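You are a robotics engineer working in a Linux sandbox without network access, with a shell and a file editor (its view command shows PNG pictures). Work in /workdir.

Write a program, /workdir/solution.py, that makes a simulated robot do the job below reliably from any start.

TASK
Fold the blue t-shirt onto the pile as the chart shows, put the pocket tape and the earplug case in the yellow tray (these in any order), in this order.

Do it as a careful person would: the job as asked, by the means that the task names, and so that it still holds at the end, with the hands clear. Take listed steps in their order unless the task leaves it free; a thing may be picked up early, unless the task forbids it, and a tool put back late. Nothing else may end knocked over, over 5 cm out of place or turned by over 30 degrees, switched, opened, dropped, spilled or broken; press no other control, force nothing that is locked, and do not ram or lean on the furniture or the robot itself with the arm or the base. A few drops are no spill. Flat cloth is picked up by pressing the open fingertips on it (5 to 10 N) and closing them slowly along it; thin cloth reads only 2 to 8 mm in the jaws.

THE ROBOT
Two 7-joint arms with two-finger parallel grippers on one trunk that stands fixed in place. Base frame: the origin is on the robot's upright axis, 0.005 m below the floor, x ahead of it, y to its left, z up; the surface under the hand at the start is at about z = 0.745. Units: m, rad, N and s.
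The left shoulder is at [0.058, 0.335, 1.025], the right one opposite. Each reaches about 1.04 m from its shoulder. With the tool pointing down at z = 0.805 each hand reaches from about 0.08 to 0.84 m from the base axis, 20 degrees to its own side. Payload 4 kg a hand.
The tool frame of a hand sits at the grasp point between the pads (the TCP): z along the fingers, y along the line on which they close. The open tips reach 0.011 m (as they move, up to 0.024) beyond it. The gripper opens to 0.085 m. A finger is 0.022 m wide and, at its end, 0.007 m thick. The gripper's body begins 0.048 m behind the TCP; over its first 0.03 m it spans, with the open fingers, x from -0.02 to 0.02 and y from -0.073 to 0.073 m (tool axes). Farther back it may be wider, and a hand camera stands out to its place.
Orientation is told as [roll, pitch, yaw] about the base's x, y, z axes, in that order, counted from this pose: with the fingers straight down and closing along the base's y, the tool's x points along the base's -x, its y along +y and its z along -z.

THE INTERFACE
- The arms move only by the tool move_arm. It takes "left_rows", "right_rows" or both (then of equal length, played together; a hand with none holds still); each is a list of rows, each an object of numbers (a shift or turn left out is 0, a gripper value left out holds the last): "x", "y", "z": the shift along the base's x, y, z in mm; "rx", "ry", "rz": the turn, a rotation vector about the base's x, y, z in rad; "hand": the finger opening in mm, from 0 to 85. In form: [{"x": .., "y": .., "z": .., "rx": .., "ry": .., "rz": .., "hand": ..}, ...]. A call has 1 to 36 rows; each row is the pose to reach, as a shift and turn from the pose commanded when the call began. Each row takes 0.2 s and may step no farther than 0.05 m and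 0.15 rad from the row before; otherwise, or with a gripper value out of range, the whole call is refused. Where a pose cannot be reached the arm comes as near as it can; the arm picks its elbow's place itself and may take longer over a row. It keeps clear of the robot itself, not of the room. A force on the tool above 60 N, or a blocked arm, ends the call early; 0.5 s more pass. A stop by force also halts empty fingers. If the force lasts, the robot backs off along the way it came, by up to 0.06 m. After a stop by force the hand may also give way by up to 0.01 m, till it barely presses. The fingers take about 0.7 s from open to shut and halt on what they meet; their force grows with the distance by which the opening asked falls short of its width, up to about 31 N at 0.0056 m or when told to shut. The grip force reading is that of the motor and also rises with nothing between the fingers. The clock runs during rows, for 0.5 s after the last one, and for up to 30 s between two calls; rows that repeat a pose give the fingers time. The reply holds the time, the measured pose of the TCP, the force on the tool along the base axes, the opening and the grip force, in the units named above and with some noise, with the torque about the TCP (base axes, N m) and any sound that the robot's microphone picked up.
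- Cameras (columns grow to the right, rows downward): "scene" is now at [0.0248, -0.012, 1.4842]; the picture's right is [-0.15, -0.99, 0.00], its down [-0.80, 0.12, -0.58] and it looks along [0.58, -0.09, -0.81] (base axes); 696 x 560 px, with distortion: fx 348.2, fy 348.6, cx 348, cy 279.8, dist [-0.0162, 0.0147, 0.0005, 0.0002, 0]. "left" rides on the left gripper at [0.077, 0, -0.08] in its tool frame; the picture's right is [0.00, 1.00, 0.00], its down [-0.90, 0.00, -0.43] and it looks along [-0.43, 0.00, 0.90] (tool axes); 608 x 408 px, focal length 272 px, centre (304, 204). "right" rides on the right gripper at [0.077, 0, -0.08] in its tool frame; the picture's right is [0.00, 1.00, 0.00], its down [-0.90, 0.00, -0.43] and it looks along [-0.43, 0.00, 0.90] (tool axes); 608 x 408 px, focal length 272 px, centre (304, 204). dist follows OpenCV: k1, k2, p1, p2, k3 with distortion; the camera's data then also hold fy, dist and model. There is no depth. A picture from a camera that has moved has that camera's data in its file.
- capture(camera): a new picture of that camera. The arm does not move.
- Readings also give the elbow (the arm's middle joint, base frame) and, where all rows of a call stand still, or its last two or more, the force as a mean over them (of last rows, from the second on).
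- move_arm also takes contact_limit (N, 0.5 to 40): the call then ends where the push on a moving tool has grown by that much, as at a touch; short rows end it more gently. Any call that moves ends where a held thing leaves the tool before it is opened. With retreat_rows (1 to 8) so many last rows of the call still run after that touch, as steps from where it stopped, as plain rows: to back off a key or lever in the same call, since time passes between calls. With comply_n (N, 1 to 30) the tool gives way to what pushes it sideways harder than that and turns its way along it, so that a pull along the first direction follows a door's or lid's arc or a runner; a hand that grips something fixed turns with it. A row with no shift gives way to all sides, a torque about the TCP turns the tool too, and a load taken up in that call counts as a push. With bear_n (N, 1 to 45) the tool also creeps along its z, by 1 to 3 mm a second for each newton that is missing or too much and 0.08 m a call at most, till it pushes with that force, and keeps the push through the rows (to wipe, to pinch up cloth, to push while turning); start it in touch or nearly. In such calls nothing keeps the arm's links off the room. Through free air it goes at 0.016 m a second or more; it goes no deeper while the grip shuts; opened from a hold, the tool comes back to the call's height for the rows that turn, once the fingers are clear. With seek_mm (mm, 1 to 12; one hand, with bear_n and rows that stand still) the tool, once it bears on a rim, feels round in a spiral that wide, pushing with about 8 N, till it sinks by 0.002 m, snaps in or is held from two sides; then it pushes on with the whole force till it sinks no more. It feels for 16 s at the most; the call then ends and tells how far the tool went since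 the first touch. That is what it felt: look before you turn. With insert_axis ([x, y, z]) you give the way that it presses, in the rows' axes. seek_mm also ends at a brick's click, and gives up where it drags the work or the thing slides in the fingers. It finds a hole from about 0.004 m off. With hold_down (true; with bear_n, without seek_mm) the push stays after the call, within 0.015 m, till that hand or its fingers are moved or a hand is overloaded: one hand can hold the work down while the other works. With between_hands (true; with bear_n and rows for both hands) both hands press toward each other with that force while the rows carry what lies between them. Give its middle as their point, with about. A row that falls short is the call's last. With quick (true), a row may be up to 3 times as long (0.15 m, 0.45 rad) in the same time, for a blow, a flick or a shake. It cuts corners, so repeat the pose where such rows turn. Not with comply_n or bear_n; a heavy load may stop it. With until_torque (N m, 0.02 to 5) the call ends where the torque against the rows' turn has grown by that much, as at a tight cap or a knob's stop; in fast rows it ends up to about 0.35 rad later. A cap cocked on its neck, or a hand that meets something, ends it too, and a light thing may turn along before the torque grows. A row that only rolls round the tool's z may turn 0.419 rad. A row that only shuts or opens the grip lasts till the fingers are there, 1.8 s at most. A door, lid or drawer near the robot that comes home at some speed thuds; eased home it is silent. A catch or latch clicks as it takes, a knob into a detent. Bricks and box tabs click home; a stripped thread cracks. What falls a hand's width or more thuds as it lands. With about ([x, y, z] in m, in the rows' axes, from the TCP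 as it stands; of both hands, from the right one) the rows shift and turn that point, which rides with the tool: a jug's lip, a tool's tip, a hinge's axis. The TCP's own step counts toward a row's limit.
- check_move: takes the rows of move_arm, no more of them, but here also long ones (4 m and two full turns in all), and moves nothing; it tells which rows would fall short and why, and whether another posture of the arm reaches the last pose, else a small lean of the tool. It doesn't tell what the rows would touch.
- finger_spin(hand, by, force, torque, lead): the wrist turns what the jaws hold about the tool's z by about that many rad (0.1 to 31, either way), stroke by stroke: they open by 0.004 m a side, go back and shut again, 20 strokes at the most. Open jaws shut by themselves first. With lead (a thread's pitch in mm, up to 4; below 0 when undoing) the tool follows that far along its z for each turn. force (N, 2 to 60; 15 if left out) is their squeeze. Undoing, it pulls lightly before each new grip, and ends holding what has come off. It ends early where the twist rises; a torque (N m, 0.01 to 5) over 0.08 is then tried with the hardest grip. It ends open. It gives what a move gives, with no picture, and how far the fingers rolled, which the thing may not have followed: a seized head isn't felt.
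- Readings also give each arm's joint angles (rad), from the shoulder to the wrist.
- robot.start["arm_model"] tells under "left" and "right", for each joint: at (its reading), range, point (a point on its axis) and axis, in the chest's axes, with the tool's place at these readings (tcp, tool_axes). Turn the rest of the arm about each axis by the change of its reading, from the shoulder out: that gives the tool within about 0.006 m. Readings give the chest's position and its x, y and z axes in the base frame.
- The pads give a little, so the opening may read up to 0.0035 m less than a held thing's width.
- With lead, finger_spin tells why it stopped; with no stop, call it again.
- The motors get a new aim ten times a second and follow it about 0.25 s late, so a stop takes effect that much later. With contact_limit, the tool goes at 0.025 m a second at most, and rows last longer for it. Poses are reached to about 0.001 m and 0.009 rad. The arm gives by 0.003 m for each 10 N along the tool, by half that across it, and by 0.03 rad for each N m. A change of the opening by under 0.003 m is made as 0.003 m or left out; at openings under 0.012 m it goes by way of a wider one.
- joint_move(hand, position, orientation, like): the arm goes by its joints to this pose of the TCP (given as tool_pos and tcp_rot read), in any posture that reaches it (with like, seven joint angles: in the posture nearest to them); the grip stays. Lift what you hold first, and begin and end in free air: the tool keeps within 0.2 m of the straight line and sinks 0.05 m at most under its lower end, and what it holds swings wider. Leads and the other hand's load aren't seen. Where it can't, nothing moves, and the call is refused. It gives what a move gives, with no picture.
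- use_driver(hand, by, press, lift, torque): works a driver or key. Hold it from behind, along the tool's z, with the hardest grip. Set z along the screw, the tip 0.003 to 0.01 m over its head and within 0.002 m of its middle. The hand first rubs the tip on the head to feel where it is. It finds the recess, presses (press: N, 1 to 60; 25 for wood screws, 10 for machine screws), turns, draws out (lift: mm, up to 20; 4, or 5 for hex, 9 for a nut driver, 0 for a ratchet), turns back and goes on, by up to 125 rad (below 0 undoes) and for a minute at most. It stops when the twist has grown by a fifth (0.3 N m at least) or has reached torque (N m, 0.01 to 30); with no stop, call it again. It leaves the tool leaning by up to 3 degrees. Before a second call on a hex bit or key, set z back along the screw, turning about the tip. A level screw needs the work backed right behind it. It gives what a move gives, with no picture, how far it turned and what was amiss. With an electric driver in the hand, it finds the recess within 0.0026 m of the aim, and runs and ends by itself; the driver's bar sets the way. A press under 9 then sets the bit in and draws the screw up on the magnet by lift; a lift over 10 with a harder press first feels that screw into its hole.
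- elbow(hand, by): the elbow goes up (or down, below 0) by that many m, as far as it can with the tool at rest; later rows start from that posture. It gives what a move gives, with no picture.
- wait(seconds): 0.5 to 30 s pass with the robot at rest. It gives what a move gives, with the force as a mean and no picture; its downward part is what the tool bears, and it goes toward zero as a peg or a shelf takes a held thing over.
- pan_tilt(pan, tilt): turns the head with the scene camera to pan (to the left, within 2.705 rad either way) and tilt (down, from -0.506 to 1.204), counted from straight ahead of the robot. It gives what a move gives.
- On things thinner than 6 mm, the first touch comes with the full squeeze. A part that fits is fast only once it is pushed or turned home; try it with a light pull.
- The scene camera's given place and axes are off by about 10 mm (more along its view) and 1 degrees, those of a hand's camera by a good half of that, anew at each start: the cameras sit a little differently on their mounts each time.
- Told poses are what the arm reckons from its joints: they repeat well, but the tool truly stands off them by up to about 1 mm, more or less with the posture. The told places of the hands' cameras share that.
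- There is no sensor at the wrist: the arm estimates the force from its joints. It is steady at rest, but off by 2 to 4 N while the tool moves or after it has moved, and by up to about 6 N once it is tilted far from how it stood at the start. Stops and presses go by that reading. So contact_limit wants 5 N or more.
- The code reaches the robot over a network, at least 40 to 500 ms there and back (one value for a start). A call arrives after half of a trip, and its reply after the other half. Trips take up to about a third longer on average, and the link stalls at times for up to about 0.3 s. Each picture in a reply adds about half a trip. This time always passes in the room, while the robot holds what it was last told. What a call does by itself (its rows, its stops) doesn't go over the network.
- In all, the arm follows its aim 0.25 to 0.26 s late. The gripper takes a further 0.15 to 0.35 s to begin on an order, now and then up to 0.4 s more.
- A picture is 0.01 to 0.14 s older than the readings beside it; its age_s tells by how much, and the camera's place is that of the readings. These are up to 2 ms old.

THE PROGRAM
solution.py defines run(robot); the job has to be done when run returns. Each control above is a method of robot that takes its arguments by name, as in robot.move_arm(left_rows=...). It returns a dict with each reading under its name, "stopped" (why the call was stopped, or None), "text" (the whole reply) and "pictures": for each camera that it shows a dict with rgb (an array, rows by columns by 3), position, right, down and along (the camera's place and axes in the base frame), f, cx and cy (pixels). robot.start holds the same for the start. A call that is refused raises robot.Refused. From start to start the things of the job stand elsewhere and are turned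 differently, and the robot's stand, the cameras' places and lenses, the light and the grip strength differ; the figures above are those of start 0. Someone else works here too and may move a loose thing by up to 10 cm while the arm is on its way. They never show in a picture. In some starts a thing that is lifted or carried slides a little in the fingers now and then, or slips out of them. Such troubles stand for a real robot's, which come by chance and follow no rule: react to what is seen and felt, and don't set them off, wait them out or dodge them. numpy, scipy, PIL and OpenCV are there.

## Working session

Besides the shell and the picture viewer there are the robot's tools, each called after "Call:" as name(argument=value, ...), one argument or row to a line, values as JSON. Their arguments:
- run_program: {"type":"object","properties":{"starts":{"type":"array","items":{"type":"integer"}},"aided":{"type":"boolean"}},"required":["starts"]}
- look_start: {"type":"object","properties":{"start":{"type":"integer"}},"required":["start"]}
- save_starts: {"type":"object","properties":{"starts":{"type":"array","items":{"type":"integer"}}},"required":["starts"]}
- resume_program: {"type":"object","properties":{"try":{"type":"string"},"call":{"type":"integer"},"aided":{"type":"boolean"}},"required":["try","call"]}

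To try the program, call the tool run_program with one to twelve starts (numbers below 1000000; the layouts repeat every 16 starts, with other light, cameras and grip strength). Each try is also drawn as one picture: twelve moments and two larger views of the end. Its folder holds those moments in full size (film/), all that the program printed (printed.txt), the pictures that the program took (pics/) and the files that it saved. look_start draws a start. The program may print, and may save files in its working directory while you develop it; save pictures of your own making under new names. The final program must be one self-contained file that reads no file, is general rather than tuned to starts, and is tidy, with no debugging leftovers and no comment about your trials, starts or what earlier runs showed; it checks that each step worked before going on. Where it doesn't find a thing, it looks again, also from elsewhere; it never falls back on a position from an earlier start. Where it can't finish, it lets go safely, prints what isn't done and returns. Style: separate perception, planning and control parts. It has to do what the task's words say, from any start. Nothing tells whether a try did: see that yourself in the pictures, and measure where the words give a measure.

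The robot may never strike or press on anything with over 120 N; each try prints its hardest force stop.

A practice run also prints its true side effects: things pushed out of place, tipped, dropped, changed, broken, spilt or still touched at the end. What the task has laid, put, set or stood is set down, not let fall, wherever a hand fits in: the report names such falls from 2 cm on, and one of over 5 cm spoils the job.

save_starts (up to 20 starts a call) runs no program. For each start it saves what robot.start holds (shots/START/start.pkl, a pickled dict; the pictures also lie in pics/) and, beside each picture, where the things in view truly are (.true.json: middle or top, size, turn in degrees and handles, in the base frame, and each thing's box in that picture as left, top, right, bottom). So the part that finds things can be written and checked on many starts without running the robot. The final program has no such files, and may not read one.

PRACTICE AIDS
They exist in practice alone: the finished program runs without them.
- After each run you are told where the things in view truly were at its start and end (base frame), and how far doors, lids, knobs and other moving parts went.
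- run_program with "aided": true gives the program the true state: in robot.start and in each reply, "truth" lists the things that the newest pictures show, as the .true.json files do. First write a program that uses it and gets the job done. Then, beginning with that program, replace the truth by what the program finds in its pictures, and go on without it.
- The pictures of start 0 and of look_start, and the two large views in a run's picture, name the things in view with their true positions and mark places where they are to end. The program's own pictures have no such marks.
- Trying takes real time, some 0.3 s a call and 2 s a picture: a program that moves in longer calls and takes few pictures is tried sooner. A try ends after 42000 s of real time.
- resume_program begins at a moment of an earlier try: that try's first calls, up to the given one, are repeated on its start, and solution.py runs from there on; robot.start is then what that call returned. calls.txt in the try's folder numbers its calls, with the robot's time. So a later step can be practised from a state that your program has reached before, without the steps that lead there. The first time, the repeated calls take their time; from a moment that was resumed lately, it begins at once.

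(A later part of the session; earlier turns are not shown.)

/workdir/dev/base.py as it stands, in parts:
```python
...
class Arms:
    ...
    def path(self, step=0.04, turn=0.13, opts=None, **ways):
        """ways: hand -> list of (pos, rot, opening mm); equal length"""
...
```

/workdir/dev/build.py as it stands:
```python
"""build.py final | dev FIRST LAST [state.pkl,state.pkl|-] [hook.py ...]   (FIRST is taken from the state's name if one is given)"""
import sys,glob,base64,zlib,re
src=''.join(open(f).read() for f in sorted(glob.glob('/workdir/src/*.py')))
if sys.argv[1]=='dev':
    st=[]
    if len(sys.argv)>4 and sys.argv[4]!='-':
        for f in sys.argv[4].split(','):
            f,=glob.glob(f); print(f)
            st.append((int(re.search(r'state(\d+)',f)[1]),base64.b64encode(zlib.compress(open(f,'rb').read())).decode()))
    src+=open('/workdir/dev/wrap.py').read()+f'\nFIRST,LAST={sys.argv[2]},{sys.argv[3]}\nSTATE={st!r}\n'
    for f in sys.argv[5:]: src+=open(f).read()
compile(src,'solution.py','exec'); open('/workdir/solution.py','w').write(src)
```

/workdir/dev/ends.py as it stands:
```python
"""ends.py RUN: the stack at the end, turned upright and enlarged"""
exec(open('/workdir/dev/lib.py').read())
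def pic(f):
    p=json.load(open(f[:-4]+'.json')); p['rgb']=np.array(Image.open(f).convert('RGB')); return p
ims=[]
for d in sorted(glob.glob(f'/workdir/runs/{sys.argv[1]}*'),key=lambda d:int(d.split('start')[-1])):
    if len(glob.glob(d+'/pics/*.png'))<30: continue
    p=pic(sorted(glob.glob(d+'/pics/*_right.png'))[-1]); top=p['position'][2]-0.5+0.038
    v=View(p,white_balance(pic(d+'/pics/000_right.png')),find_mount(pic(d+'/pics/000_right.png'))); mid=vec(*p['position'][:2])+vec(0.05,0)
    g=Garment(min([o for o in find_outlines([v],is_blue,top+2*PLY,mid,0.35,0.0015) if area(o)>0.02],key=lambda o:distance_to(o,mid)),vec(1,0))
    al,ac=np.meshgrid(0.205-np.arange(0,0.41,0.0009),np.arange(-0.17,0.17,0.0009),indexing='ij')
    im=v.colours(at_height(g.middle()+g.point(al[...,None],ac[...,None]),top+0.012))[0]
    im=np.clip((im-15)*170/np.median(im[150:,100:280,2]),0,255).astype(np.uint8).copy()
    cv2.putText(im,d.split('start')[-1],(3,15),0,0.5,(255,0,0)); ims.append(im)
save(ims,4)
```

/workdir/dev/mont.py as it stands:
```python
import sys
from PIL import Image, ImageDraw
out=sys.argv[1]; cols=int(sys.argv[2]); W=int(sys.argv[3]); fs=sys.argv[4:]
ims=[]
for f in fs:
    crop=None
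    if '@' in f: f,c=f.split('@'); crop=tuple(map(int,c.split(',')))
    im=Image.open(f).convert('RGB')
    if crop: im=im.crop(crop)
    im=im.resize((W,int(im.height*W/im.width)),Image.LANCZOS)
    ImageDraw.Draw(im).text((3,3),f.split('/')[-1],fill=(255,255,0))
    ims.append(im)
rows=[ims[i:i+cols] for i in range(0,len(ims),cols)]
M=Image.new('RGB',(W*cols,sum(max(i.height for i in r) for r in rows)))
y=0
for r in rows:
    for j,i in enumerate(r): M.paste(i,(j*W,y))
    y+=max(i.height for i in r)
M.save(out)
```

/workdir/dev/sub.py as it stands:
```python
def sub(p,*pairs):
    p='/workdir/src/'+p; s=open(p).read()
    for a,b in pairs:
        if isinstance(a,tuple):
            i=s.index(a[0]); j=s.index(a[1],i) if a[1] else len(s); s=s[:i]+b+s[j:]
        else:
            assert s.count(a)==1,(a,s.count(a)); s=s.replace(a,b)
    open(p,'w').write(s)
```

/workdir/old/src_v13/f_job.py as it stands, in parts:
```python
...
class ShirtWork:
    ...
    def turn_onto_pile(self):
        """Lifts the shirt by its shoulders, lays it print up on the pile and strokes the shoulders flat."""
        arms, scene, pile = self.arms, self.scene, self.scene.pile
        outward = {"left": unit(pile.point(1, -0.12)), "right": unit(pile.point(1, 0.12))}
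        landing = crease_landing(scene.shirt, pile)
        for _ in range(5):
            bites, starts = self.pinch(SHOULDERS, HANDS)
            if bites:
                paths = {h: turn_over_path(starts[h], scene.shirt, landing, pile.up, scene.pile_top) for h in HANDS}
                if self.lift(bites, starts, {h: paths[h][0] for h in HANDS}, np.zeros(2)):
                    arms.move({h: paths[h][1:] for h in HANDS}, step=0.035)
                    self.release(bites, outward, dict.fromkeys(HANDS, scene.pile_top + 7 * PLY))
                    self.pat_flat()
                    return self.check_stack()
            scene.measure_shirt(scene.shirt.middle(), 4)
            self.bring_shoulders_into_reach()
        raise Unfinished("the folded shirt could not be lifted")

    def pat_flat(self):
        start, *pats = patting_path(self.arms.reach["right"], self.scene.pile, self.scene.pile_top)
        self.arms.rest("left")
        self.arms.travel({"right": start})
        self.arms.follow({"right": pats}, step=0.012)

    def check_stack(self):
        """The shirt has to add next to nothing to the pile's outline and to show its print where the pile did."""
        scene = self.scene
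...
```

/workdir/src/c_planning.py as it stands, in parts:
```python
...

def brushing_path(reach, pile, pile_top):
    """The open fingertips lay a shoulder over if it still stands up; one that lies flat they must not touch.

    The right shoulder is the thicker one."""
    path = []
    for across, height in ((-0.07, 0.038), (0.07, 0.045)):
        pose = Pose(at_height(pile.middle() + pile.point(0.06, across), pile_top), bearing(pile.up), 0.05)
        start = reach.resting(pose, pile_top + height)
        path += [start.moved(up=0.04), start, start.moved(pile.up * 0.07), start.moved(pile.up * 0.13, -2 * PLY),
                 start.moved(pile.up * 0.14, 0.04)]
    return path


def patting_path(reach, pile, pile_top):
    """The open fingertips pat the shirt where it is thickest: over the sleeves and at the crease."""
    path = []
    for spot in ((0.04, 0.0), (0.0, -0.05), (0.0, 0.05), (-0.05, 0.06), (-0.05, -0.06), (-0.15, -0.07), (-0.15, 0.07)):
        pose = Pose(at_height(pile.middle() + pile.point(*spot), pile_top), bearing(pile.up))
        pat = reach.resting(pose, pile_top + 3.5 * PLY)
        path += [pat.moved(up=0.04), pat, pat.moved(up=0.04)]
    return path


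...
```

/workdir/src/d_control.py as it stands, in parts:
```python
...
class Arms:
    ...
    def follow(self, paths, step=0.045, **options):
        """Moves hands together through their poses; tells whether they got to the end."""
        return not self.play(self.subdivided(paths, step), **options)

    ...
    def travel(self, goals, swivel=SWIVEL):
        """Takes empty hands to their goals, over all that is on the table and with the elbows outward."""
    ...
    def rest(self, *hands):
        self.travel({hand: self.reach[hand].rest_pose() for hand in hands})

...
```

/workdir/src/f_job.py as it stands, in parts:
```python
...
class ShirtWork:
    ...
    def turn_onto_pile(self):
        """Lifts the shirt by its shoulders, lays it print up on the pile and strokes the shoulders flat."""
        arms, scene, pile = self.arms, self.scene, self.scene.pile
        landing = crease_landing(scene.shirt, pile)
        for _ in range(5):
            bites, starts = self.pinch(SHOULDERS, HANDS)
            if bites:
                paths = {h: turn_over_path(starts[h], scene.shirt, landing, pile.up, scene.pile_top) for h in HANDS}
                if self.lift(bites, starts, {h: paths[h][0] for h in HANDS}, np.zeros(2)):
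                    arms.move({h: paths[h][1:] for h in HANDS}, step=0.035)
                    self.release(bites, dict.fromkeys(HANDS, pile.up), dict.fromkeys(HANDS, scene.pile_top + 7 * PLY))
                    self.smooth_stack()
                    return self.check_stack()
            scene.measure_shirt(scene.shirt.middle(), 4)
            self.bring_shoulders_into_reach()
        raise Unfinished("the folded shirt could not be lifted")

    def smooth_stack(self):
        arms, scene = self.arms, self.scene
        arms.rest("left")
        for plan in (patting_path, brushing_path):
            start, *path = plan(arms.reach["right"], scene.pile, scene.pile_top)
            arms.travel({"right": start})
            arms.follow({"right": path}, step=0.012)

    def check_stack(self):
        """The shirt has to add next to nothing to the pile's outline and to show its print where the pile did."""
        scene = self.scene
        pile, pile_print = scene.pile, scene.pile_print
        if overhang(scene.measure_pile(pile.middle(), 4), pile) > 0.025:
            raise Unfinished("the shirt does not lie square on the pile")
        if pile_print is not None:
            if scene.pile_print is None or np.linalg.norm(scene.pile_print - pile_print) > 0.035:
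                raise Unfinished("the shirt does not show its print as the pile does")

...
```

```bash
cd /workdir && python3 dev/mont.py /tmp/a.png 2 760 runs/075_start159/v*before*.jpg runs/075_start159/v*end*.jpg; grep -v capture runs/075_start159/log.txt | cut -c1-170 | tail -32
```

```text
2 move_arm t=382.5 real=63 {'left_rows': 2, 'right_rows': 2}
      l [0.5671, -0.2093, 0.8336] F [1.0, 1.5, -0.2] w 0.0405 g 0.0 q [ 0.9  1.2  0.6  0.5 -0.5  1.4 -2.6]
      r [0.6428, -0.4017, 0.8374] F [1.0, -1.4, -0.6] w 0.0401 g 0.0 q [-0.6  1.2 -1.3  1.2  1.2  1.5  1.8]
3 move_arm t=384.6 real=91 {'left_rows': 7, 'right_rows': 7}
      l [0.5475, -0.2153, 0.9335] F [-1.0, 1.8, -0.4] w 0.0405 g 0.1 q [ 1.   1.1  0.6  0.5 -0.5  1.5 -2.7]
      r [0.6241, -0.4098, 0.9382] F [1.1, 0.8, -2.6] w 0.0401 g 0.0 q [-0.6  1.1 -1.4  1.2  1.   1.6  1.8]
4 move_arm t=390.7 real=102 {'left_rows': 23}
      l [0.3907, 0.5289, 1.0695] F [0.8, 0.7, 0.1] w 0.0847 g 0.1 q [-0.   0.2  0.7  1.6 -0.1  1.4  0.7]
5 joint_move t=396.8 real=106 {'hand': 'left'}
      l [0.3906, 0.5292, 1.0691] F [-0.1, 2.4, 0.5] w 0.0847 g 0.0 q [-1.4  0.4 -1.3  1.6  0.4  1.5  0.1]
6 move_arm t=401.5 real=109 {'right_rows': 20}
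      r [0.4974, -0.3542, 0.9936] F [1.0, -0.7, -2.1] w 0.0851 g 0.0 q [-1.1  0.3 -1.2  2.   0.6  0.7 -0.5]
9 move_arm t=403.3 real=111 {'left_rows': 2}
      l [0.3895, 0.5294, 1.0687] F [0.6, 1.2, 0.5] w 0.0847 g 0.2 q [-1.4  0.4 -1.3  1.6  0.4  1.5  0.1]
10 move_arm t=406.0 real=113 {'right_rows': 6}
      r [0.5741, -0.3398, 0.8753] F [0.5, -0.7, -0.9] w 0.0851 g 0.2 q [-0.5  0.9 -1.   1.5  0.8  1.2 -0.2]
11 move_arm t=407.1 real=114 {'right_rows': 2}
      r [0.5754, -0.3396, 0.8488] F [0.2, -0.3, 1.1] w 0.0851 g 0.0 q [-0.5  0.9 -1.   1.5  0.8  1.1 -0.2]
12 move_arm t=415.8 real=174 {'right_rows': 36}
      r [0.5558, -0.401, 0.8189] F [1.7, 0.0, -0.5] w 0.0851 g 0.0 q [-0.7  0.9 -0.9  1.6  0.8  1.  -0.1]
13 move_arm t=423.7 real=226 {'right_rows': 36}
      r [0.4577, -0.32, 0.8495] F [0.9, -0.3, -0.1] w 0.0851 g 0.0 q [-0.6  0.7 -1.   1.9  0.8  0.9 -0.4]
14 move_arm t=431.7 real=272 {'right_rows': 36}
      r [0.4239, -0.4757, 0.8495] F [1.2, 0.9, -0.5] w 0.0851 g 0.0 q [-1.1  0.7 -1.1  2.   0.8  0.9 -0. ]
15 move_arm t=433.8 real=273 {'right_rows': 7}
      r [0.5673, -0.2675, 0.8809] F [-0.3, 0.1, 0.4] w 0.0503 g 0.1 q [-0.4  0.9 -1.   1.5  0.7  1.2 -0.3]
16 move_arm t=441.8 real=278 {'right_rows': 36}
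      r [0.6282, -0.376, 0.8894] F [2.0, 1.0, -1.9] w 0.0503 g 0.1 q [-0.5  0.9 -1.   1.3  0.8  1.3 -0. ]
17 move_arm t=447.1 real=316 {'right_rows': 23}
      r [0.749, -0.3452, 0.8886] F [0.8, -0.1, -0.3] w 0.0503 g 0.1 q [-0.2  1.2 -0.9  0.5  0.8  1.6  0.2]
18 move_arm t=449.9 real=318 {'right_rows': 8}
      r [0.4973, -0.3555, 0.994] F [0.8, -1.6, -0.6] w 0.0851 g 0.0 q [-1.1  0.3 -1.3  2.   0.6  0.7 -0.5]
```

View /tmp/a.png

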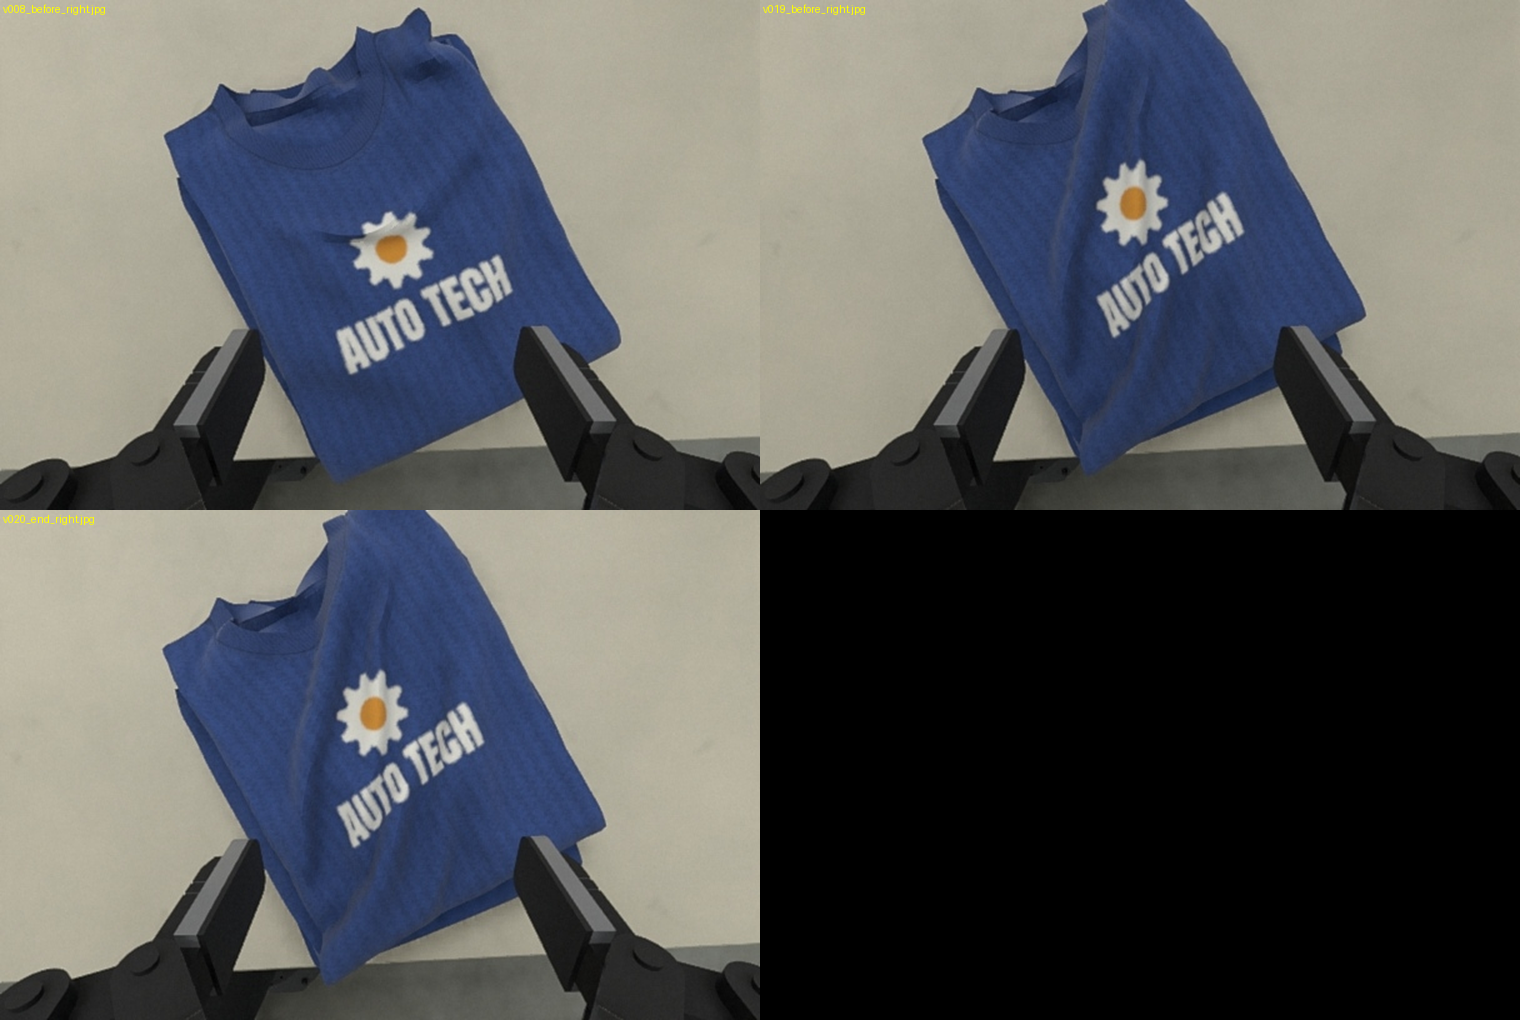

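```bash
cd /workdir && cat > /tmp/e.py <<'EOF'
import sys; sys.path.insert(0,'/workdir/dev')
from sub import sub
sub('c_planning.py',(('def brushing_path','def patting_path'),''))
sub('f_job.py',('self.smooth_stack()','self.pat_flat()'),
(('    def smooth_stack','    def check_stack'),'''    def pat_flat(self):
        arms, scene = self.arms, self.scene
        arms.rest("left")
        start, *path = patting_path(arms.reach["right"], scene.pile, scene.pile_top)
        arms.travel({"right": start})
        arms.follow({"right": path}, step=0.012)

'''))
EOF
grep -q brushing_path src/c_planning.py && python3 /tmp/e.py; grep -n "brush\|smooth_stack" src/*.py; python3 dev/build.py final; python3 dev/mont.py /tmp/a.png 3 520 runs/066_start81/v*f6scoop*.jpg runs/066_start81/v*f6land*.jpg $(ls runs/066_start81/v*_h1_*.jpg | head -2); grep LAND runs/066_start81/log.txt; grep -A14 LAND runs/066_start81/log.txt | cut -c1-150
```

```text
LAND s6 [[0.599, -0.341, 0.829], [0.559, -0.493, 0.783], [0.54, -0.331, 0.79], [0.531, -0.469, 0.783]] [0.559, -0.403, 0.823]
LAND s6 [[0.599, -0.341, 0.829], [0.559, -0.493, 0.783], [0.54, -0.331, 0.79], [0.531, -0.469, 0.783]] [0.559, -0.403, 0.823]
22 move_arm t=386.6 real=361 {'left_rows': 2, 'right_rows': 2}
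      l [0.6039, -0.2911, 0.8233] F [0.7, -1.0, -1.1] w 0.0405 g 0.2 q [ 0.7  1.3 -0.6  0.4  0.7  1.1 -2.4]
      r [0.5669, -0.5145, 0.8254] F [-1.1, -1.5, 0.5] w 0.04 g 0.0 q [-1.   1.3 -1.4  1.4  1.2  1.5  1.1]
23 move_arm t=389.2 real=389 {'left_rows': 10, 'right_rows': 10}
      l [0.707, -0.299, 0.8802] F [2.1, -0.7, -1.5] w 0.0405 g 0.1 q [ 0.7  1.3 -0.7  0.4  0.8  0.8 -2.3]
      r [0.6609, -0.5719, 0.8755] F [-0.8, -0.8, -0.1] w 0.04 g 0.1 q [-0.7  1.3 -1.4  0.8  1.2  1.7  1.5]
24 move_arm t=395.6 real=392 {'left_rows': 25}
      l [0.39, 0.5303, 1.0695] F [1.1, -0.5, -1.6] w 0.0851 g 0.2 q [-1.4  0.6 -1.5  1.5  0.6  1.6 -0.1]
25 move_arm t=399.2 real=394 {'right_rows': 15}
      r [0.5473, -0.4098, 0.8739] F [1.0, -1.6, -0.7] w 0.0851 g 0.1 q [-0.8  1.  -1.2  1.6  1.   1.3 -0.8]
26 move_arm t=400.3 real=395 {'right_rows': 2}
      r [0.5482, -0.4095, 0.8397] F [-1.0, -1.8, 1.4] w 0.0851 g 0.0 q [-0.8  1.  -1.2  1.6  1.   1.2 -0.8]
27 move_arm t=408.1 real=433 {'right_rows': 36}
      r [0.4978, -0.4504, 0.8105] F [0.5, -1.7, -0.6] w 0.0851 g 0.1 q [-0.9  1.  -1.2  1.8  1.1  1.1 -0.8]
```

View /tmp/a.png

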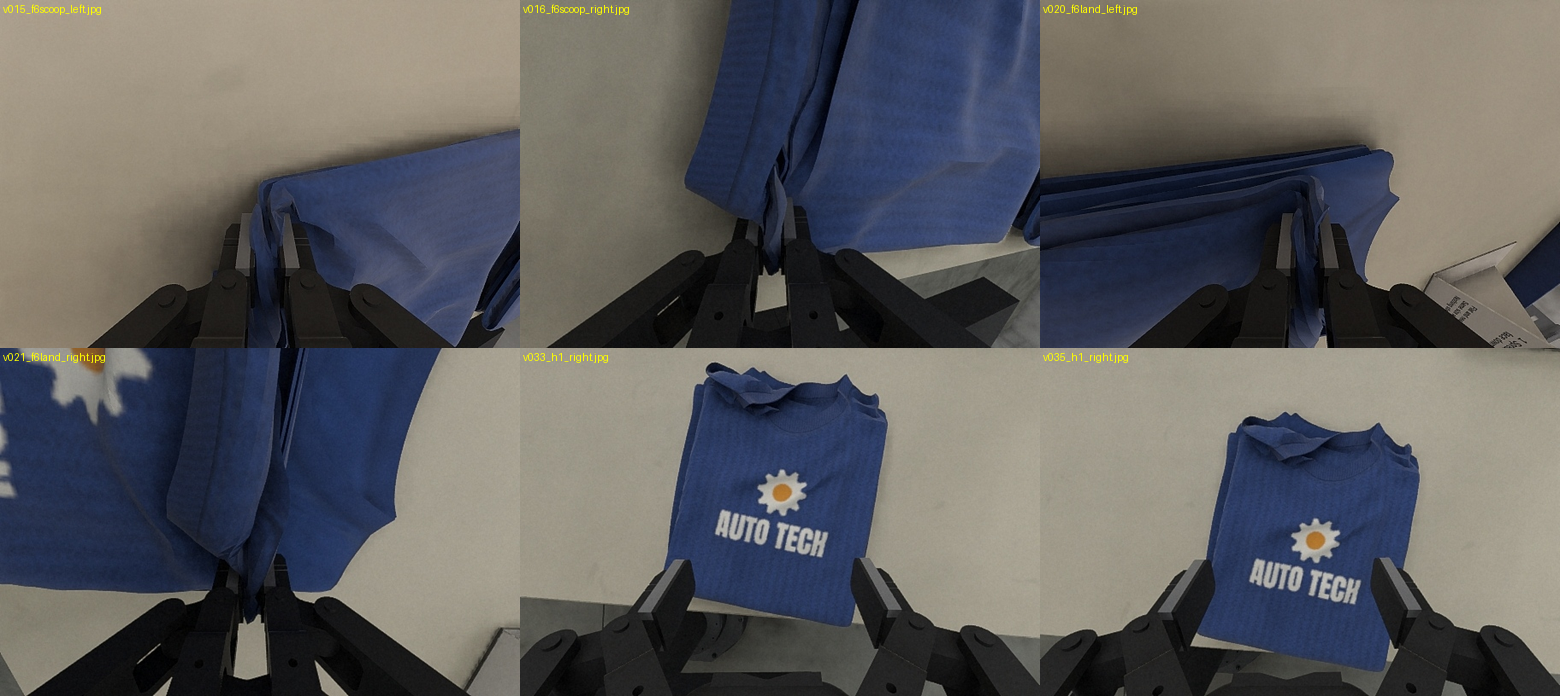

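```bash
cd /workdir && python3 dev/build.py final && cp solution.py old/solution_076.py && cp -r src old/src_v16 && python3 -m pyflakes solution.py 2>/dev/null; awk 'length>121' solution.py; diff old/solution_070.py solution.py
```

```text
69a70
> TABLE_TINT = vec(1.02, 1.0, 0.9)
116a118,125
> def white_balance(picture):
>     """The gains that undo a camera's colour cast, judged by the palest part of its picture: the table."""
>     pixels = cv2.GaussianBlur(picture["rgb"].astype(np.float32), (0, 0), 2).reshape(-1, 3)
>     paleness = pixels.min(axis=1)
>     table = np.median(pixels[paleness >= np.percentile(paleness, 90)], axis=0)
>     return TABLE_TINT * table[1] / table
> 
> 
118c127
<     """One picture with the geometry of its camera."""
---
>     """One picture in true colours, with the geometry of its camera."""
120,121c129,130
<     def __init__(self, picture, mount=None):
<         self.rgb = cv2.GaussianBlur(picture["rgb"].astype(np.float32), (0, 0), 0.6)
---
>     def __init__(self, picture, gains, mount=None):
>         self.rgb = cv2.GaussianBlur((picture["rgb"] * gains).astype(np.float32), (0, 0), 0.6)
288,290c297,301
<     """The blue patch that is as large as a spread shirt, or None."""
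<     outlines = find_outlines([view], is_blue, ground, WORK_MIDDLE, WORK_RADIUS, 0.004)
<     return Garment(outlines[0]) if outlines and area(outlines[0]) > 0.2 else None
---
>     """The blue patch that is as large as a spread shirt and wholly in sight, or None."""
>     for outline in find_outlines([view], is_blue, ground, WORK_MIDDLE, WORK_RADIUS, 0.004):
>         if area(outline) > 0.2 and in_sight([view], outline + 0.03 * (outline - centroid(outline)), ground):
>             return Garment(outline)
>     return None
753,763d763
< def brushing_path(reach, pile, pile_top):
<     """The open fingertips pass just over each shoulder, and lay it over if it still stands up."""
<     path = []
<     for across in (-0.07, 0.07):
<         pose = Pose(at_height(pile.middle() + pile.point(0.06, across), pile_top), bearing(pile.up), 0.05)
<         start = reach.resting(pose, pile_top + 9 * PLY)
<         path += [start.moved(up=0.04), start, start.moved(pile.up * 0.06), start.moved(pile.up * 0.13, -3 * PLY),
<                  start.moved(pile.up * 0.14, 0.04)]
<     return path
< 
< 
891a892
>         self.gains = {camera: white_balance(picture) for camera, picture in start["pictures"].items()}
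906c907
<         return View(self.robot.capture(camera=camera)["pictures"][camera], self.mount.get(camera))
---
>         return View(self.robot.capture(camera=camera)["pictures"][camera], self.gains[camera], self.mount.get(camera))
1520c1521
<                     self.smooth_stack()
---
>                     self.pat_flat()
1526c1527
<     def smooth_stack(self):
---
>     def pat_flat(self):
1529,1532c1530,1532
<         for plan in (brushing_path, patting_path):
<             start, *path = plan(arms.reach["right"], scene.pile, scene.pile_top)
<             arms.travel({"right": start})
<             arms.follow({"right": path}, step=0.012)
---
>         start, *path = patting_path(arms.reach["right"], scene.pile, scene.pile_top)
>         arms.travel({"right": start})
>         arms.follow({"right": path}, step=0.012)
```

Call:
run_program(
  starts=[147,148,149,150,151,152,153,154,155,156,157,175],
)

```text
start 147: the program ran to its end; ended at 521 s after 262 calls; force stops 0; side effects: none; picture: runs/076_start147/film.png
truly, at the start (base frame, m): blue t-shirt middle [0.739, -0.256, 0.75], its own corners (two of the hem, then the upper outer ends) [[0.998, -0.617, 0.75], [0.5, -0.63, 0.75], [0.373, -0.084, 0.749], [1.096, -0.065, 0.749]], the middle of its top edge [0.731, 0.057, 0.75], 100% lying open; pocket tape middle [0.382, 0.166, 0.761], turned -97.0 degrees; yellow tray top [0.533, 0.163, 0.752], turned -88.0 degrees; earplug case middle [0.39, 0.321, 0.758], turned 120.0 degrees; yellow tray middle [0.533, 0.163, 0.763], turned -88.0 degrees
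truly, at the end (base frame, m): blue t-shirt middle [0.552, -0.851, 0.798], its own corners (two of the hem, then the upper outer ends) [[0.673, -0.779, 0.797], [0.663, -0.886, 0.796], [0.586, -0.775, 0.807], [0.618, -0.908, 0.802]], the middle of its top edge [0.731, -0.818, 0.789], 28% lying open; pocket tape middle [0.503, 0.164, 0.765], turned 2.0 degrees; yellow tray top [0.533, 0.164, 0.752], turned -89.0 degrees; earplug case middle [0.566, 0.165, 0.762], turned 1.0 degrees

start 148: the program ran to its end; ended at 480 s after 248 calls; force stops 0; side effects: none; picture: runs/076_start148/film.png
truly, at the start (base frame, m): blue t-shirt middle [0.759, -0.153, 0.741], its own corners (two of the hem, then the upper outer ends) [[1.018, -0.513, 0.741], [0.521, -0.527, 0.741], [0.392, 0.019, 0.741], [1.116, 0.04, 0.741]], the middle of its top edge [0.75, 0.16, 0.741], 100% lying open; pocket tape middle [0.455, 0.119, 0.752], turned -89.0 degrees; yellow tray top [0.552, 0.266, 0.743], turned -88.0 degrees; earplug case middle [0.497, 0.417, 0.749], turned -22.0 degrees; yellow tray middle [0.552, 0.266, 0.754], turned -88.0 degrees
truly, at the end (base frame, m): blue t-shirt middle [0.574, -0.707, 0.789], its own corners (two of the hem, then the upper outer ends) [[0.703, -0.66, 0.787], [0.702, -0.729, 0.786], [0.606, -0.631, 0.793], [0.647, -0.78, 0.788]], the middle of its top edge [0.751, -0.68, 0.786], 28% lying open; pocket tape middle [0.521, 0.263, 0.756], turned 4.0 degrees; yellow tray top [0.551, 0.265, 0.743], turned -88.0 degrees; earplug case middle [0.587, 0.266, 0.753], turned 1.0 degrees; folded t-shirt middle [0.597, -0.703, 0.769], turned -88.0 degrees; folded t-shirt middle [0.615, -0.705, 0.748], turned -89.0 degrees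; yellow tray middle [0.551, 0.265, 0.754], turned -88.0 degrees

start 149: the program ran to its end; ended at 681 s after 267 calls; force stops 0; side effects: none; picture: runs/076_start149/film.png
truly, at the start (base frame, m): blue t-shirt middle [0.683, -0.281, 0.739], its own corners (two of the hem, then the upper outer ends) [[0.932, -0.647, 0.739], [0.435, -0.649, 0.739], [0.32, -0.1, 0.739], [1.044, -0.097, 0.739]], the middle of its top edge [0.682, 0.032, 0.739], 100% lying open; pocket tape middle [0.359, 0.125, 0.75], turned -89.0 degrees; yellow tray top [0.486, 0.143, 0.741], turned -90.0 degrees; earplug case middle [0.395, 0.287, 0.747], turned -93.0 degrees; yellow tray middle [0.486, 0.143, 0.752], turned -90.0 degrees
truly, at the end (base frame, m): blue t-shirt middle [0.483, -0.854, 0.788], its own corners (two of the hem, then the upper outer ends) [[0.601, -0.79, 0.786], [0.603, -0.892, 0.786], [0.49, -0.789, 0.799], [0.553, -0.919, 0.791]], the middle of its top edge [0.655, -0.82, 0.778], 28% lying open; pocket tape middle [0.455, 0.143, 0.754], turned 0.0 degrees; yellow tray top [0.485, 0.143, 0.741], turned -90.0 degrees; earplug case middle [0.52, 0.143, 0.751], turned 0.0 degrees

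start 150: the program ran to its end; ended at 577 s after 260 calls; force stops 0; side effects: none; picture: runs/076_start150/film.png
truly, at the start (base frame, m): blue t-shirt middle [0.732, -0.153, 0.736], its own corners (two of the hem, then the upper outer ends) [[0.989, -0.514, 0.736], [0.492, -0.526, 0.736], [0.366, 0.021, 0.735], [1.09, 0.038, 0.735]], the middle of its top edge [0.725, 0.16, 0.735], 100% lying open; pocket tape middle [0.396, 0.403, 0.747], turned 95.0 degrees; yellow tray top [0.527, 0.267, 0.738], turned -89.0 degrees; earplug case middle [0.382, 0.235, 0.744], turned -47.0 degrees; yellow tray middle [0.527, 0.267, 0.749], turned -89.0 degrees
truly, at the end (base frame, m): blue t-shirt middle [0.558, -0.74, 0.784], its own corners (two of the hem, then the upper outer ends) [[0.692, -0.679, 0.781], [0.666, -0.776, 0.782], [0.605, -0.668, 0.792], [0.629, -0.818, 0.785]], the middle of its top edge [0.726, -0.723, 0.775], 27% lying open; pocket tape middle [0.498, 0.266, 0.751], turned 2.0 degrees; yellow tray top [0.527, 0.267, 0.738], turned -88.0 degrees; earplug case middle [0.565, 0.268, 0.748], turned 2.0 degrees; folded t-shirt middle [0.578, -0.734, 0.763], turned -87.0 degrees; folded t-shirt middle [0.594, -0.735, 0.743], turned -89.0 degrees; yellow tray middle [0.527, 0.267, 0.749], turned -88.0 degrees

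start 151: the program ran to its end; ended at 544 s after 264 calls; force stops 0; side effects: none; picture: runs/076_start151/film.png
truly, at the start (base frame, m): blue t-shirt middle [0.683, -0.25, 0.732], its own corners (two of the hem, then the upper outer ends) [[0.912, -0.63, 0.732], [0.415, -0.604, 0.732], [0.331, -0.049, 0.732], [1.054, -0.087, 0.731]], the middle of its top edge [0.699, 0.063, 0.732], 100% lying open; pocket tape middle [0.365, 0.161, 0.743], turned 124.0 degrees; yellow tray top [0.51, 0.185, 0.734], turned -93.0 degrees; earplug case middle [0.355, 0.285, 0.74], turned 135.0 degrees; yellow tray middle [0.51, 0.185, 0.745], turned -93.0 degrees
truly, at the end (base frame, m): blue t-shirt middle [0.473, -0.828, 0.781], its own corners (two of the hem, then the upper outer ends) [[0.59, -0.74, 0.786], [0.58, -0.903, 0.782], [0.492, -0.757, 0.791], [0.542, -0.885, 0.78]], the middle of its top edge [0.643, -0.79, 0.771], 28% lying open; pocket tape middle [0.477, 0.185, 0.747], turned 175.0 degrees; yellow tray top [0.51, 0.184, 0.734], turned -93.0 degrees; earplug case middle [0.546, 0.181, 0.744], turned 176.0 degrees; folded t-shirt middle [0.489, -0.819, 0.759], turned -83.0 degrees

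start 152: the program ran to its end; ended at 584 s after 262 calls; force stops 0; side effects: none; picture: runs/076_start152/film.png
truly, at the start (base frame, m): blue t-shirt middle [0.668, -0.274, 0.751], its own corners (two of the hem, then the upper outer ends) [[0.882, -0.663, 0.751], [0.387, -0.618, 0.751], [0.324, -0.06, 0.751], [1.045, -0.126, 0.75]], the middle of its top edge [0.696, 0.037, 0.751], 100% lying open; pocket tape middle [0.405, 0.045, 0.762], turned -56.0 degrees; yellow tray top [0.512, 0.166, 0.753], turned -95.0 degrees; earplug case middle [0.422, 0.3, 0.759], turned -6.0 degrees; yellow tray middle [0.512, 0.166, 0.764], turned -95.0 degrees
truly, at the end (base frame, m): blue t-shirt middle [0.485, -0.803, 0.8], its own corners (two of the hem, then the upper outer ends) [[0.622, -0.746, 0.798], [0.575, -0.894, 0.801], [0.531, -0.73, 0.807], [0.543, -0.88, 0.798]], the middle of its top edge [0.662, -0.796, 0.79], 27% lying open; pocket tape middle [0.477, 0.168, 0.766], turned 171.0 degrees; yellow tray top [0.512, 0.165, 0.753], turned -95.0 degrees; earplug case middle [0.543, 0.161, 0.763], turned -5.0 degrees; folded t-shirt middle [0.497, -0.811, 0.778], turned -89.0 degrees; folded t-shirt middle [0.514, -0.807, 0.758], turned -90.0 degrees

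start 153: the program ran to its end; ended at 558 s after 277 calls; force stops 0; side effects: none; picture: runs/076_start153/film.png
truly, at the start (base frame, m): blue t-shirt middle [0.7, -0.165, 0.742], its own corners (two of the hem, then the upper outer ends) [[0.971, -0.517, 0.742], [0.474, -0.547, 0.742], [0.328, -0.005, 0.741], [1.051, 0.039, 0.741]], the middle of its top edge [0.682, 0.147, 0.742], 100% lying open; pocket tape middle [0.357, 0.099, 0.753], turned -52.0 degrees; yellow tray top [0.48, 0.247, 0.744], turned -87.0 degrees; earplug case middle [0.383, 0.372, 0.75], turned -9.0 degrees; yellow tray middle [0.48, 0.247, 0.755], turned -87.0 degrees
truly, at the end (base frame, m): blue t-shirt middle [0.556, -0.744, 0.79], its own corners (two of the hem, then the upper outer ends) [[0.685, -0.691, 0.788], [0.695, -0.801, 0.787], [0.594, -0.675, 0.797], [0.623, -0.818, 0.789]], the middle of its top edge [0.729, -0.745, 0.791], 28% lying open; pocket tape middle [0.447, 0.246, 0.757], turned 6.0 degrees; yellow tray top [0.479, 0.248, 0.744], turned -87.0 degrees; earplug case middle [0.513, 0.251, 0.754], turned 3.0 degrees; folded t-shirt middle [0.572, -0.741, 0.769], turned -91.0 degrees; folded t-shirt middle [0.59, -0.75, 0.749], turned -93.0 degrees; yellow tray middle [0.479, 0.248, 0.755], turned -87.0 degrees

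start 154: the program ran to its end; ended at 529 s after 275 calls; force stops 0; side effects: none; picture: runs/076_start154/film.png
truly, at the start (base frame, m): blue t-shirt middle [0.769, -0.189, 0.736], its own corners (two of the hem, then the upper outer ends) [[1.022, -0.554, 0.736], [0.524, -0.559, 0.736], [0.406, -0.011, 0.735], [1.13, -0.003, 0.735]], the middle of its top edge [0.766, 0.124, 0.736], 100% lying open; pocket tape middle [0.483, 0.115, 0.747], turned -98.0 degrees; yellow tray top [0.57, 0.234, 0.738], turned -89.0 degrees; earplug case middle [0.405, 0.309, 0.744], turned -103.0 degrees; yellow tray middle [0.57, 0.234, 0.749], turned -89.0 degrees
truly, at the end (base frame, m): blue t-shirt middle [0.596, -0.736, 0.785], its own corners (two of the hem, then the upper outer ends) [[0.737, -0.726, 0.782], [0.714, -0.795, 0.782], [0.658, -0.673, 0.788], [0.639, -0.834, 0.783]], the middle of its top edge [0.771, -0.761, 0.775], 27% lying open; pocket tape middle [0.535, 0.235, 0.751], turned 0.0 degrees; yellow tray top [0.569, 0.234, 0.738], turned -90.0 degrees; earplug case middle [0.603, 0.234, 0.748], turned -180.0 degrees; folded t-shirt middle [0.616, -0.746, 0.763], turned -103.0 degrees

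start 155: the program ran to its end; ended at 591 s after 291 calls; force stops 0; side effects: none; picture: runs/076_start155/film.png
truly, at the start (base frame, m): blue t-shirt middle [0.726, -0.307, 0.738], its own corners (two of the hem, then the upper outer ends) [[0.956, -0.686, 0.737], [0.459, -0.662, 0.737], [0.373, -0.107, 0.737], [1.097, -0.143, 0.737]], the middle of its top edge [0.742, 0.006, 0.737], 100% lying open; pocket tape middle [0.385, 0.092, 0.749], turned -77.0 degrees; yellow tray top [0.552, 0.127, 0.74], turned -93.0 degrees; earplug case middle [0.43, 0.203, 0.746], turned 146.0 degrees; yellow tray middle [0.552, 0.127, 0.751], turned -93.0 degrees
truly, at the end (base frame, m): blue t-shirt middle [0.502, -0.85, 0.786], its own corners (two of the hem, then the upper outer ends) [[0.65, -0.821, 0.783], [0.565, -0.952, 0.793], [0.554, -0.79, 0.792], [0.55, -0.93, 0.789]], the middle of its top edge [0.686, -0.878, 0.777], 29% lying open; pocket tape middle [0.523, 0.132, 0.753], turned -4.0 degrees; yellow tray top [0.552, 0.129, 0.74], turned -94.0 degrees; earplug case middle [0.586, 0.128, 0.75], turned 176.0 degrees

start 156: the program ran to its end; ended at 523 s after 252 calls; force stops 0; side effects: none; picture: runs/076_start156/film.png
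truly, at the start (base frame, m): blue t-shirt middle [0.762, -0.294, 0.733], its own corners (two of the hem, then the upper outer ends) [[0.992, -0.673, 0.732], [0.495, -0.649, 0.732], [0.41, -0.094, 0.732], [1.133, -0.13, 0.732]], the middle of its top edge [0.778, 0.019, 0.732], 100% lying open; pocket tape middle [0.456, 0.038, 0.743], turned -86.0 degrees; yellow tray top [0.589, 0.14, 0.734], turned -93.0 degrees; earplug case middle [0.491, 0.26, 0.74], turned -162.0 degrees; yellow tray middle [0.589, 0.14, 0.745], turned -93.0 degrees
truly, at the end (base frame, m): blue t-shirt middle [0.56, -0.848, 0.781], its own corners (two of the hem, then the upper outer ends) [[0.677, -0.798, 0.779], [0.664, -0.912, 0.779], [0.591, -0.775, 0.784], [0.63, -0.921, 0.783]], the middle of its top edge [0.743, -0.82, 0.771], 28% lying open; pocket tape middle [0.558, 0.141, 0.747], turned -3.0 degrees; yellow tray top [0.589, 0.14, 0.734], turned -93.0 degrees; earplug case middle [0.625, 0.138, 0.744], turned 177.0 degrees

start 157: the program ran to its end; ended at 572 s after 260 calls; force stops 0; side effects: none; picture: runs/076_start157/film.png
truly, at the start (base frame, m): blue t-shirt middle [0.714, -0.199, 0.747], its own corners (two of the hem, then the upper outer ends) [[0.962, -0.567, 0.747], [0.465, -0.566, 0.747], [0.352, -0.016, 0.746], [1.076, -0.017, 0.746]], the middle of its top edge [0.714, 0.114, 0.747], 100% lying open; pocket tape middle [0.372, 0.381, 0.758], turned -125.0 degrees; yellow tray top [0.519, 0.226, 0.749], turned -90.0 degrees; earplug case middle [0.449, 0.094, 0.755], turned 162.0 degrees; yellow tray middle [0.519, 0.226, 0.76], turned -90.0 degrees
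truly, at the end (base frame, m): blue t-shirt middle [0.551, -0.761, 0.795], its own corners (two of the hem, then the upper outer ends) [[0.696, -0.736, 0.793], [0.623, -0.883, 0.798], [0.605, -0.701, 0.799], [0.588, -0.841, 0.795]], the middle of its top edge [0.73, -0.802, 0.786], 29% lying open; pocket tape middle [0.484, 0.227, 0.762], turned -180.0 degrees; yellow tray top [0.52, 0.226, 0.749], turned -90.0 degrees; earplug case middle [0.553, 0.227, 0.759], turned -180.0 degrees; folded t-shirt middle [0.564, -0.76, 0.774], turned -105.0 degrees; folded t-shirt middle [0.577, -0.765, 0.754], turned -106.0 degrees

start 175: the program ran to its end; ended at 579 s after 271 calls; force stops 0; side effects: none; picture: runs/076_start175/film.png
truly, at the start (base frame, m): blue t-shirt middle [0.719, -0.238, 0.742], its own corners (two of the hem, then the upper outer ends) [[0.982, -0.596, 0.742], [0.485, -0.615, 0.742], [0.351, -0.07, 0.741], [1.074, -0.042, 0.741]], the middle of its top edge [0.707, 0.075, 0.741], 100% lying open; pocket tape middle [0.35, 0.121, 0.753], turned -78.0 degrees; yellow tray top [0.508, 0.179, 0.744], turned -88.0 degrees; earplug case middle [0.445, 0.286, 0.75], turned 16.0 degrees; yellow tray middle [0.508, 0.179, 0.755], turned -88.0 degrees
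truly, at the end (base frame, m): blue t-shirt middle [0.598, -0.826, 0.791], its own corners (two of the hem, then the upper outer ends) [[0.691, -0.721, 0.797], [0.733, -0.811, 0.787], [0.594, -0.755, 0.801], [0.682, -0.866, 0.788]], the middle of its top edge [0.762, -0.757, 0.781], 28% lying open; pocket tape middle [0.481, 0.181, 0.757], turned 2.0 degrees; yellow tray top [0.507, 0.18, 0.744], turned -89.0 degrees; earplug case middle [0.543, 0.182, 0.754], turned 1.0 degrees
```

```bash
cd /workdir && cmp solution.py old/solution_076.py && cat runs/076_*/printed.txt; python3 dev/final.py 076; cp /tmp/a.png /tmp/b.png; python3 dev/skew3.py 076; python3 dev/ends.py 076
```

```text
076_start147 pile 0.353 0.271 stack 0.361 0.285 end 0.361 0.286 grow [3 1 4 2] print [12  4] home 6 mm 2 deg 
076_start148 pile 0.351 0.269 stack 0.360 0.276 end 0.359 0.276 grow [-2 12  4  5] print [8 2] home 11 mm 5 deg 
076_start149 pile 0.353 0.271 stack 0.357 0.284 end 0.357 0.284 grow [ 2 -1  3  3] print [10  4] home 7 mm 1 deg 
076_start150 pile 0.350 0.270 stack 0.364 0.278 end 0.363 0.279 grow [0 7 1 2] print [8 4] home 6 mm 3 deg 
076_start151 pile 0.354 0.271 stack 0.358 0.284 end 0.359 0.284 grow [0 2 5 3] print [12 10] home 12 mm 5 deg 
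076_start152 pile 0.352 0.270 stack 0.367 0.279 end 0.367 0.277 grow [12 -1 -5 10] print [14 -8] home 14 mm 0 deg 
076_start153 pile 0.355 0.272 stack 0.364 0.290 end 0.364 0.289 grow [5 1 1 8] print [13  3] home 5 mm 2 deg 
076_start154 pile 0.350 0.271 stack 0.358 0.278 end 0.357 0.278 grow [-5  7 -4  6] print [ 5 -5] home 17 mm 1 deg 
076_start155 pile 0.351 0.270 stack 0.360 0.285 end 0.361 0.286 grow [2 1 4 3] print [11  3] home 3 mm 1 deg 
076_start156 pile 0.352 0.271 stack 0.365 0.276 end 0.364 0.276 grow [ 3  6 -3  2] print [10 -1] home 4 mm 2 deg 
076_start157 pile 0.353 0.270 stack 0.367 0.289 end 0.368 0.290 grow [9 0 6 6] print [18  6] home 9 mm 4 deg 
076_start175 pile 0.353 0.271 stack 0.354 0.282 end 0.353 0.282 grow [-5  3  4  3] print [6 8] home 8 mm 2 deg 
   3.0  147.0    7.6  528.3 -332.7    0.3   -1.8   -2.3  -78.4    1.5    2.9   -0.6  -66.1    5.8    1.1    3.4    2.4
   4.0  148.0    1.4  546.5 -336.3    0.5   -1.4   -1.6  -78.2    3.7    1.5   -3.0  -70.9    0.6   12.9    5.2    5.9
   5.0  149.0    8.4  519.5 -359.8    0.3   -1.8   -2.3  -78.5   -0.4    1.7    1.7  -67.6    3.8   -0.5    2.7    3.5
   6.0  150.0    1.6  517.5 -330.7    0.3   -0.8   -1.1  -77.5    0.9    4.2    2.1  -69.6    2.8    6.8    1.6    2.2
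   7.0  151.0    5.2  516.3 -385.3    0.3   -1.0   -1.4  -79.6    1.9    9.7    9.6  -68.5    2.1    2.5    6.7    4.7
   8.0  152.0    0.7  506.1 -403.0    0.3   -1.1   -1.1  -78.4   -1.5   -8.2   -8.7  -64.4   15.9   -1.9   -4.9   10.3
   9.0  153.0   -1.1  524.8 -333.2    0.4   -1.7   -2.0  -79.2    0.5    1.7    0.9  -67.3    7.8    0.9    0.5    8.2
  10.0  154.0  -13.9  571.2 -367.8    0.2   -0.5   -0.6  -77.3    1.1   -3.9   -8.0  -73.9   -3.0    6.8   -4.3    6.6
  11.0  155.0  -11.4  516.5 -394.7    0.3   -1.1   -1.3  -78.1    0.0    2.3    1.5  -66.7    5.0    1.5    4.2    3.8
  12.0  156.0    3.3  546.4 -388.2    0.3   -1.3   -1.7  -77.7    0.6   -1.7   -3.1  -69.1    5.9    5.5   -3.5    1.4
  13.0  157.0  -16.3  535.2 -370.6    0.3   -1.2   -1.4  -79.2    2.0    5.4    3.5  -62.5   12.5    0.1    5.3    8.0
  15.0  175.0   20.3  537.6 -365.1    0.4   -1.6   -1.9  -78.7   -0.5    5.3    7.5  -71.6   -4.0    2.7    3.5    2.5
layout start dir x y | pile: rot text gear along | stack: rot text gear along | grow top bottom right left
   8.5  152.5    1.5  526.6 -366.4    0.3   -1.2   -1.5  -78.4    0.7    2.0    1.2  -68.1    4.4    2.0    3.1    4.3
   3.6    7.0    9.9   17.2   24.8    0.1    0.4    0.5    0.7    1.3    4.5    5.2    3.0    5.5    3.9    3.8    2.7
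```

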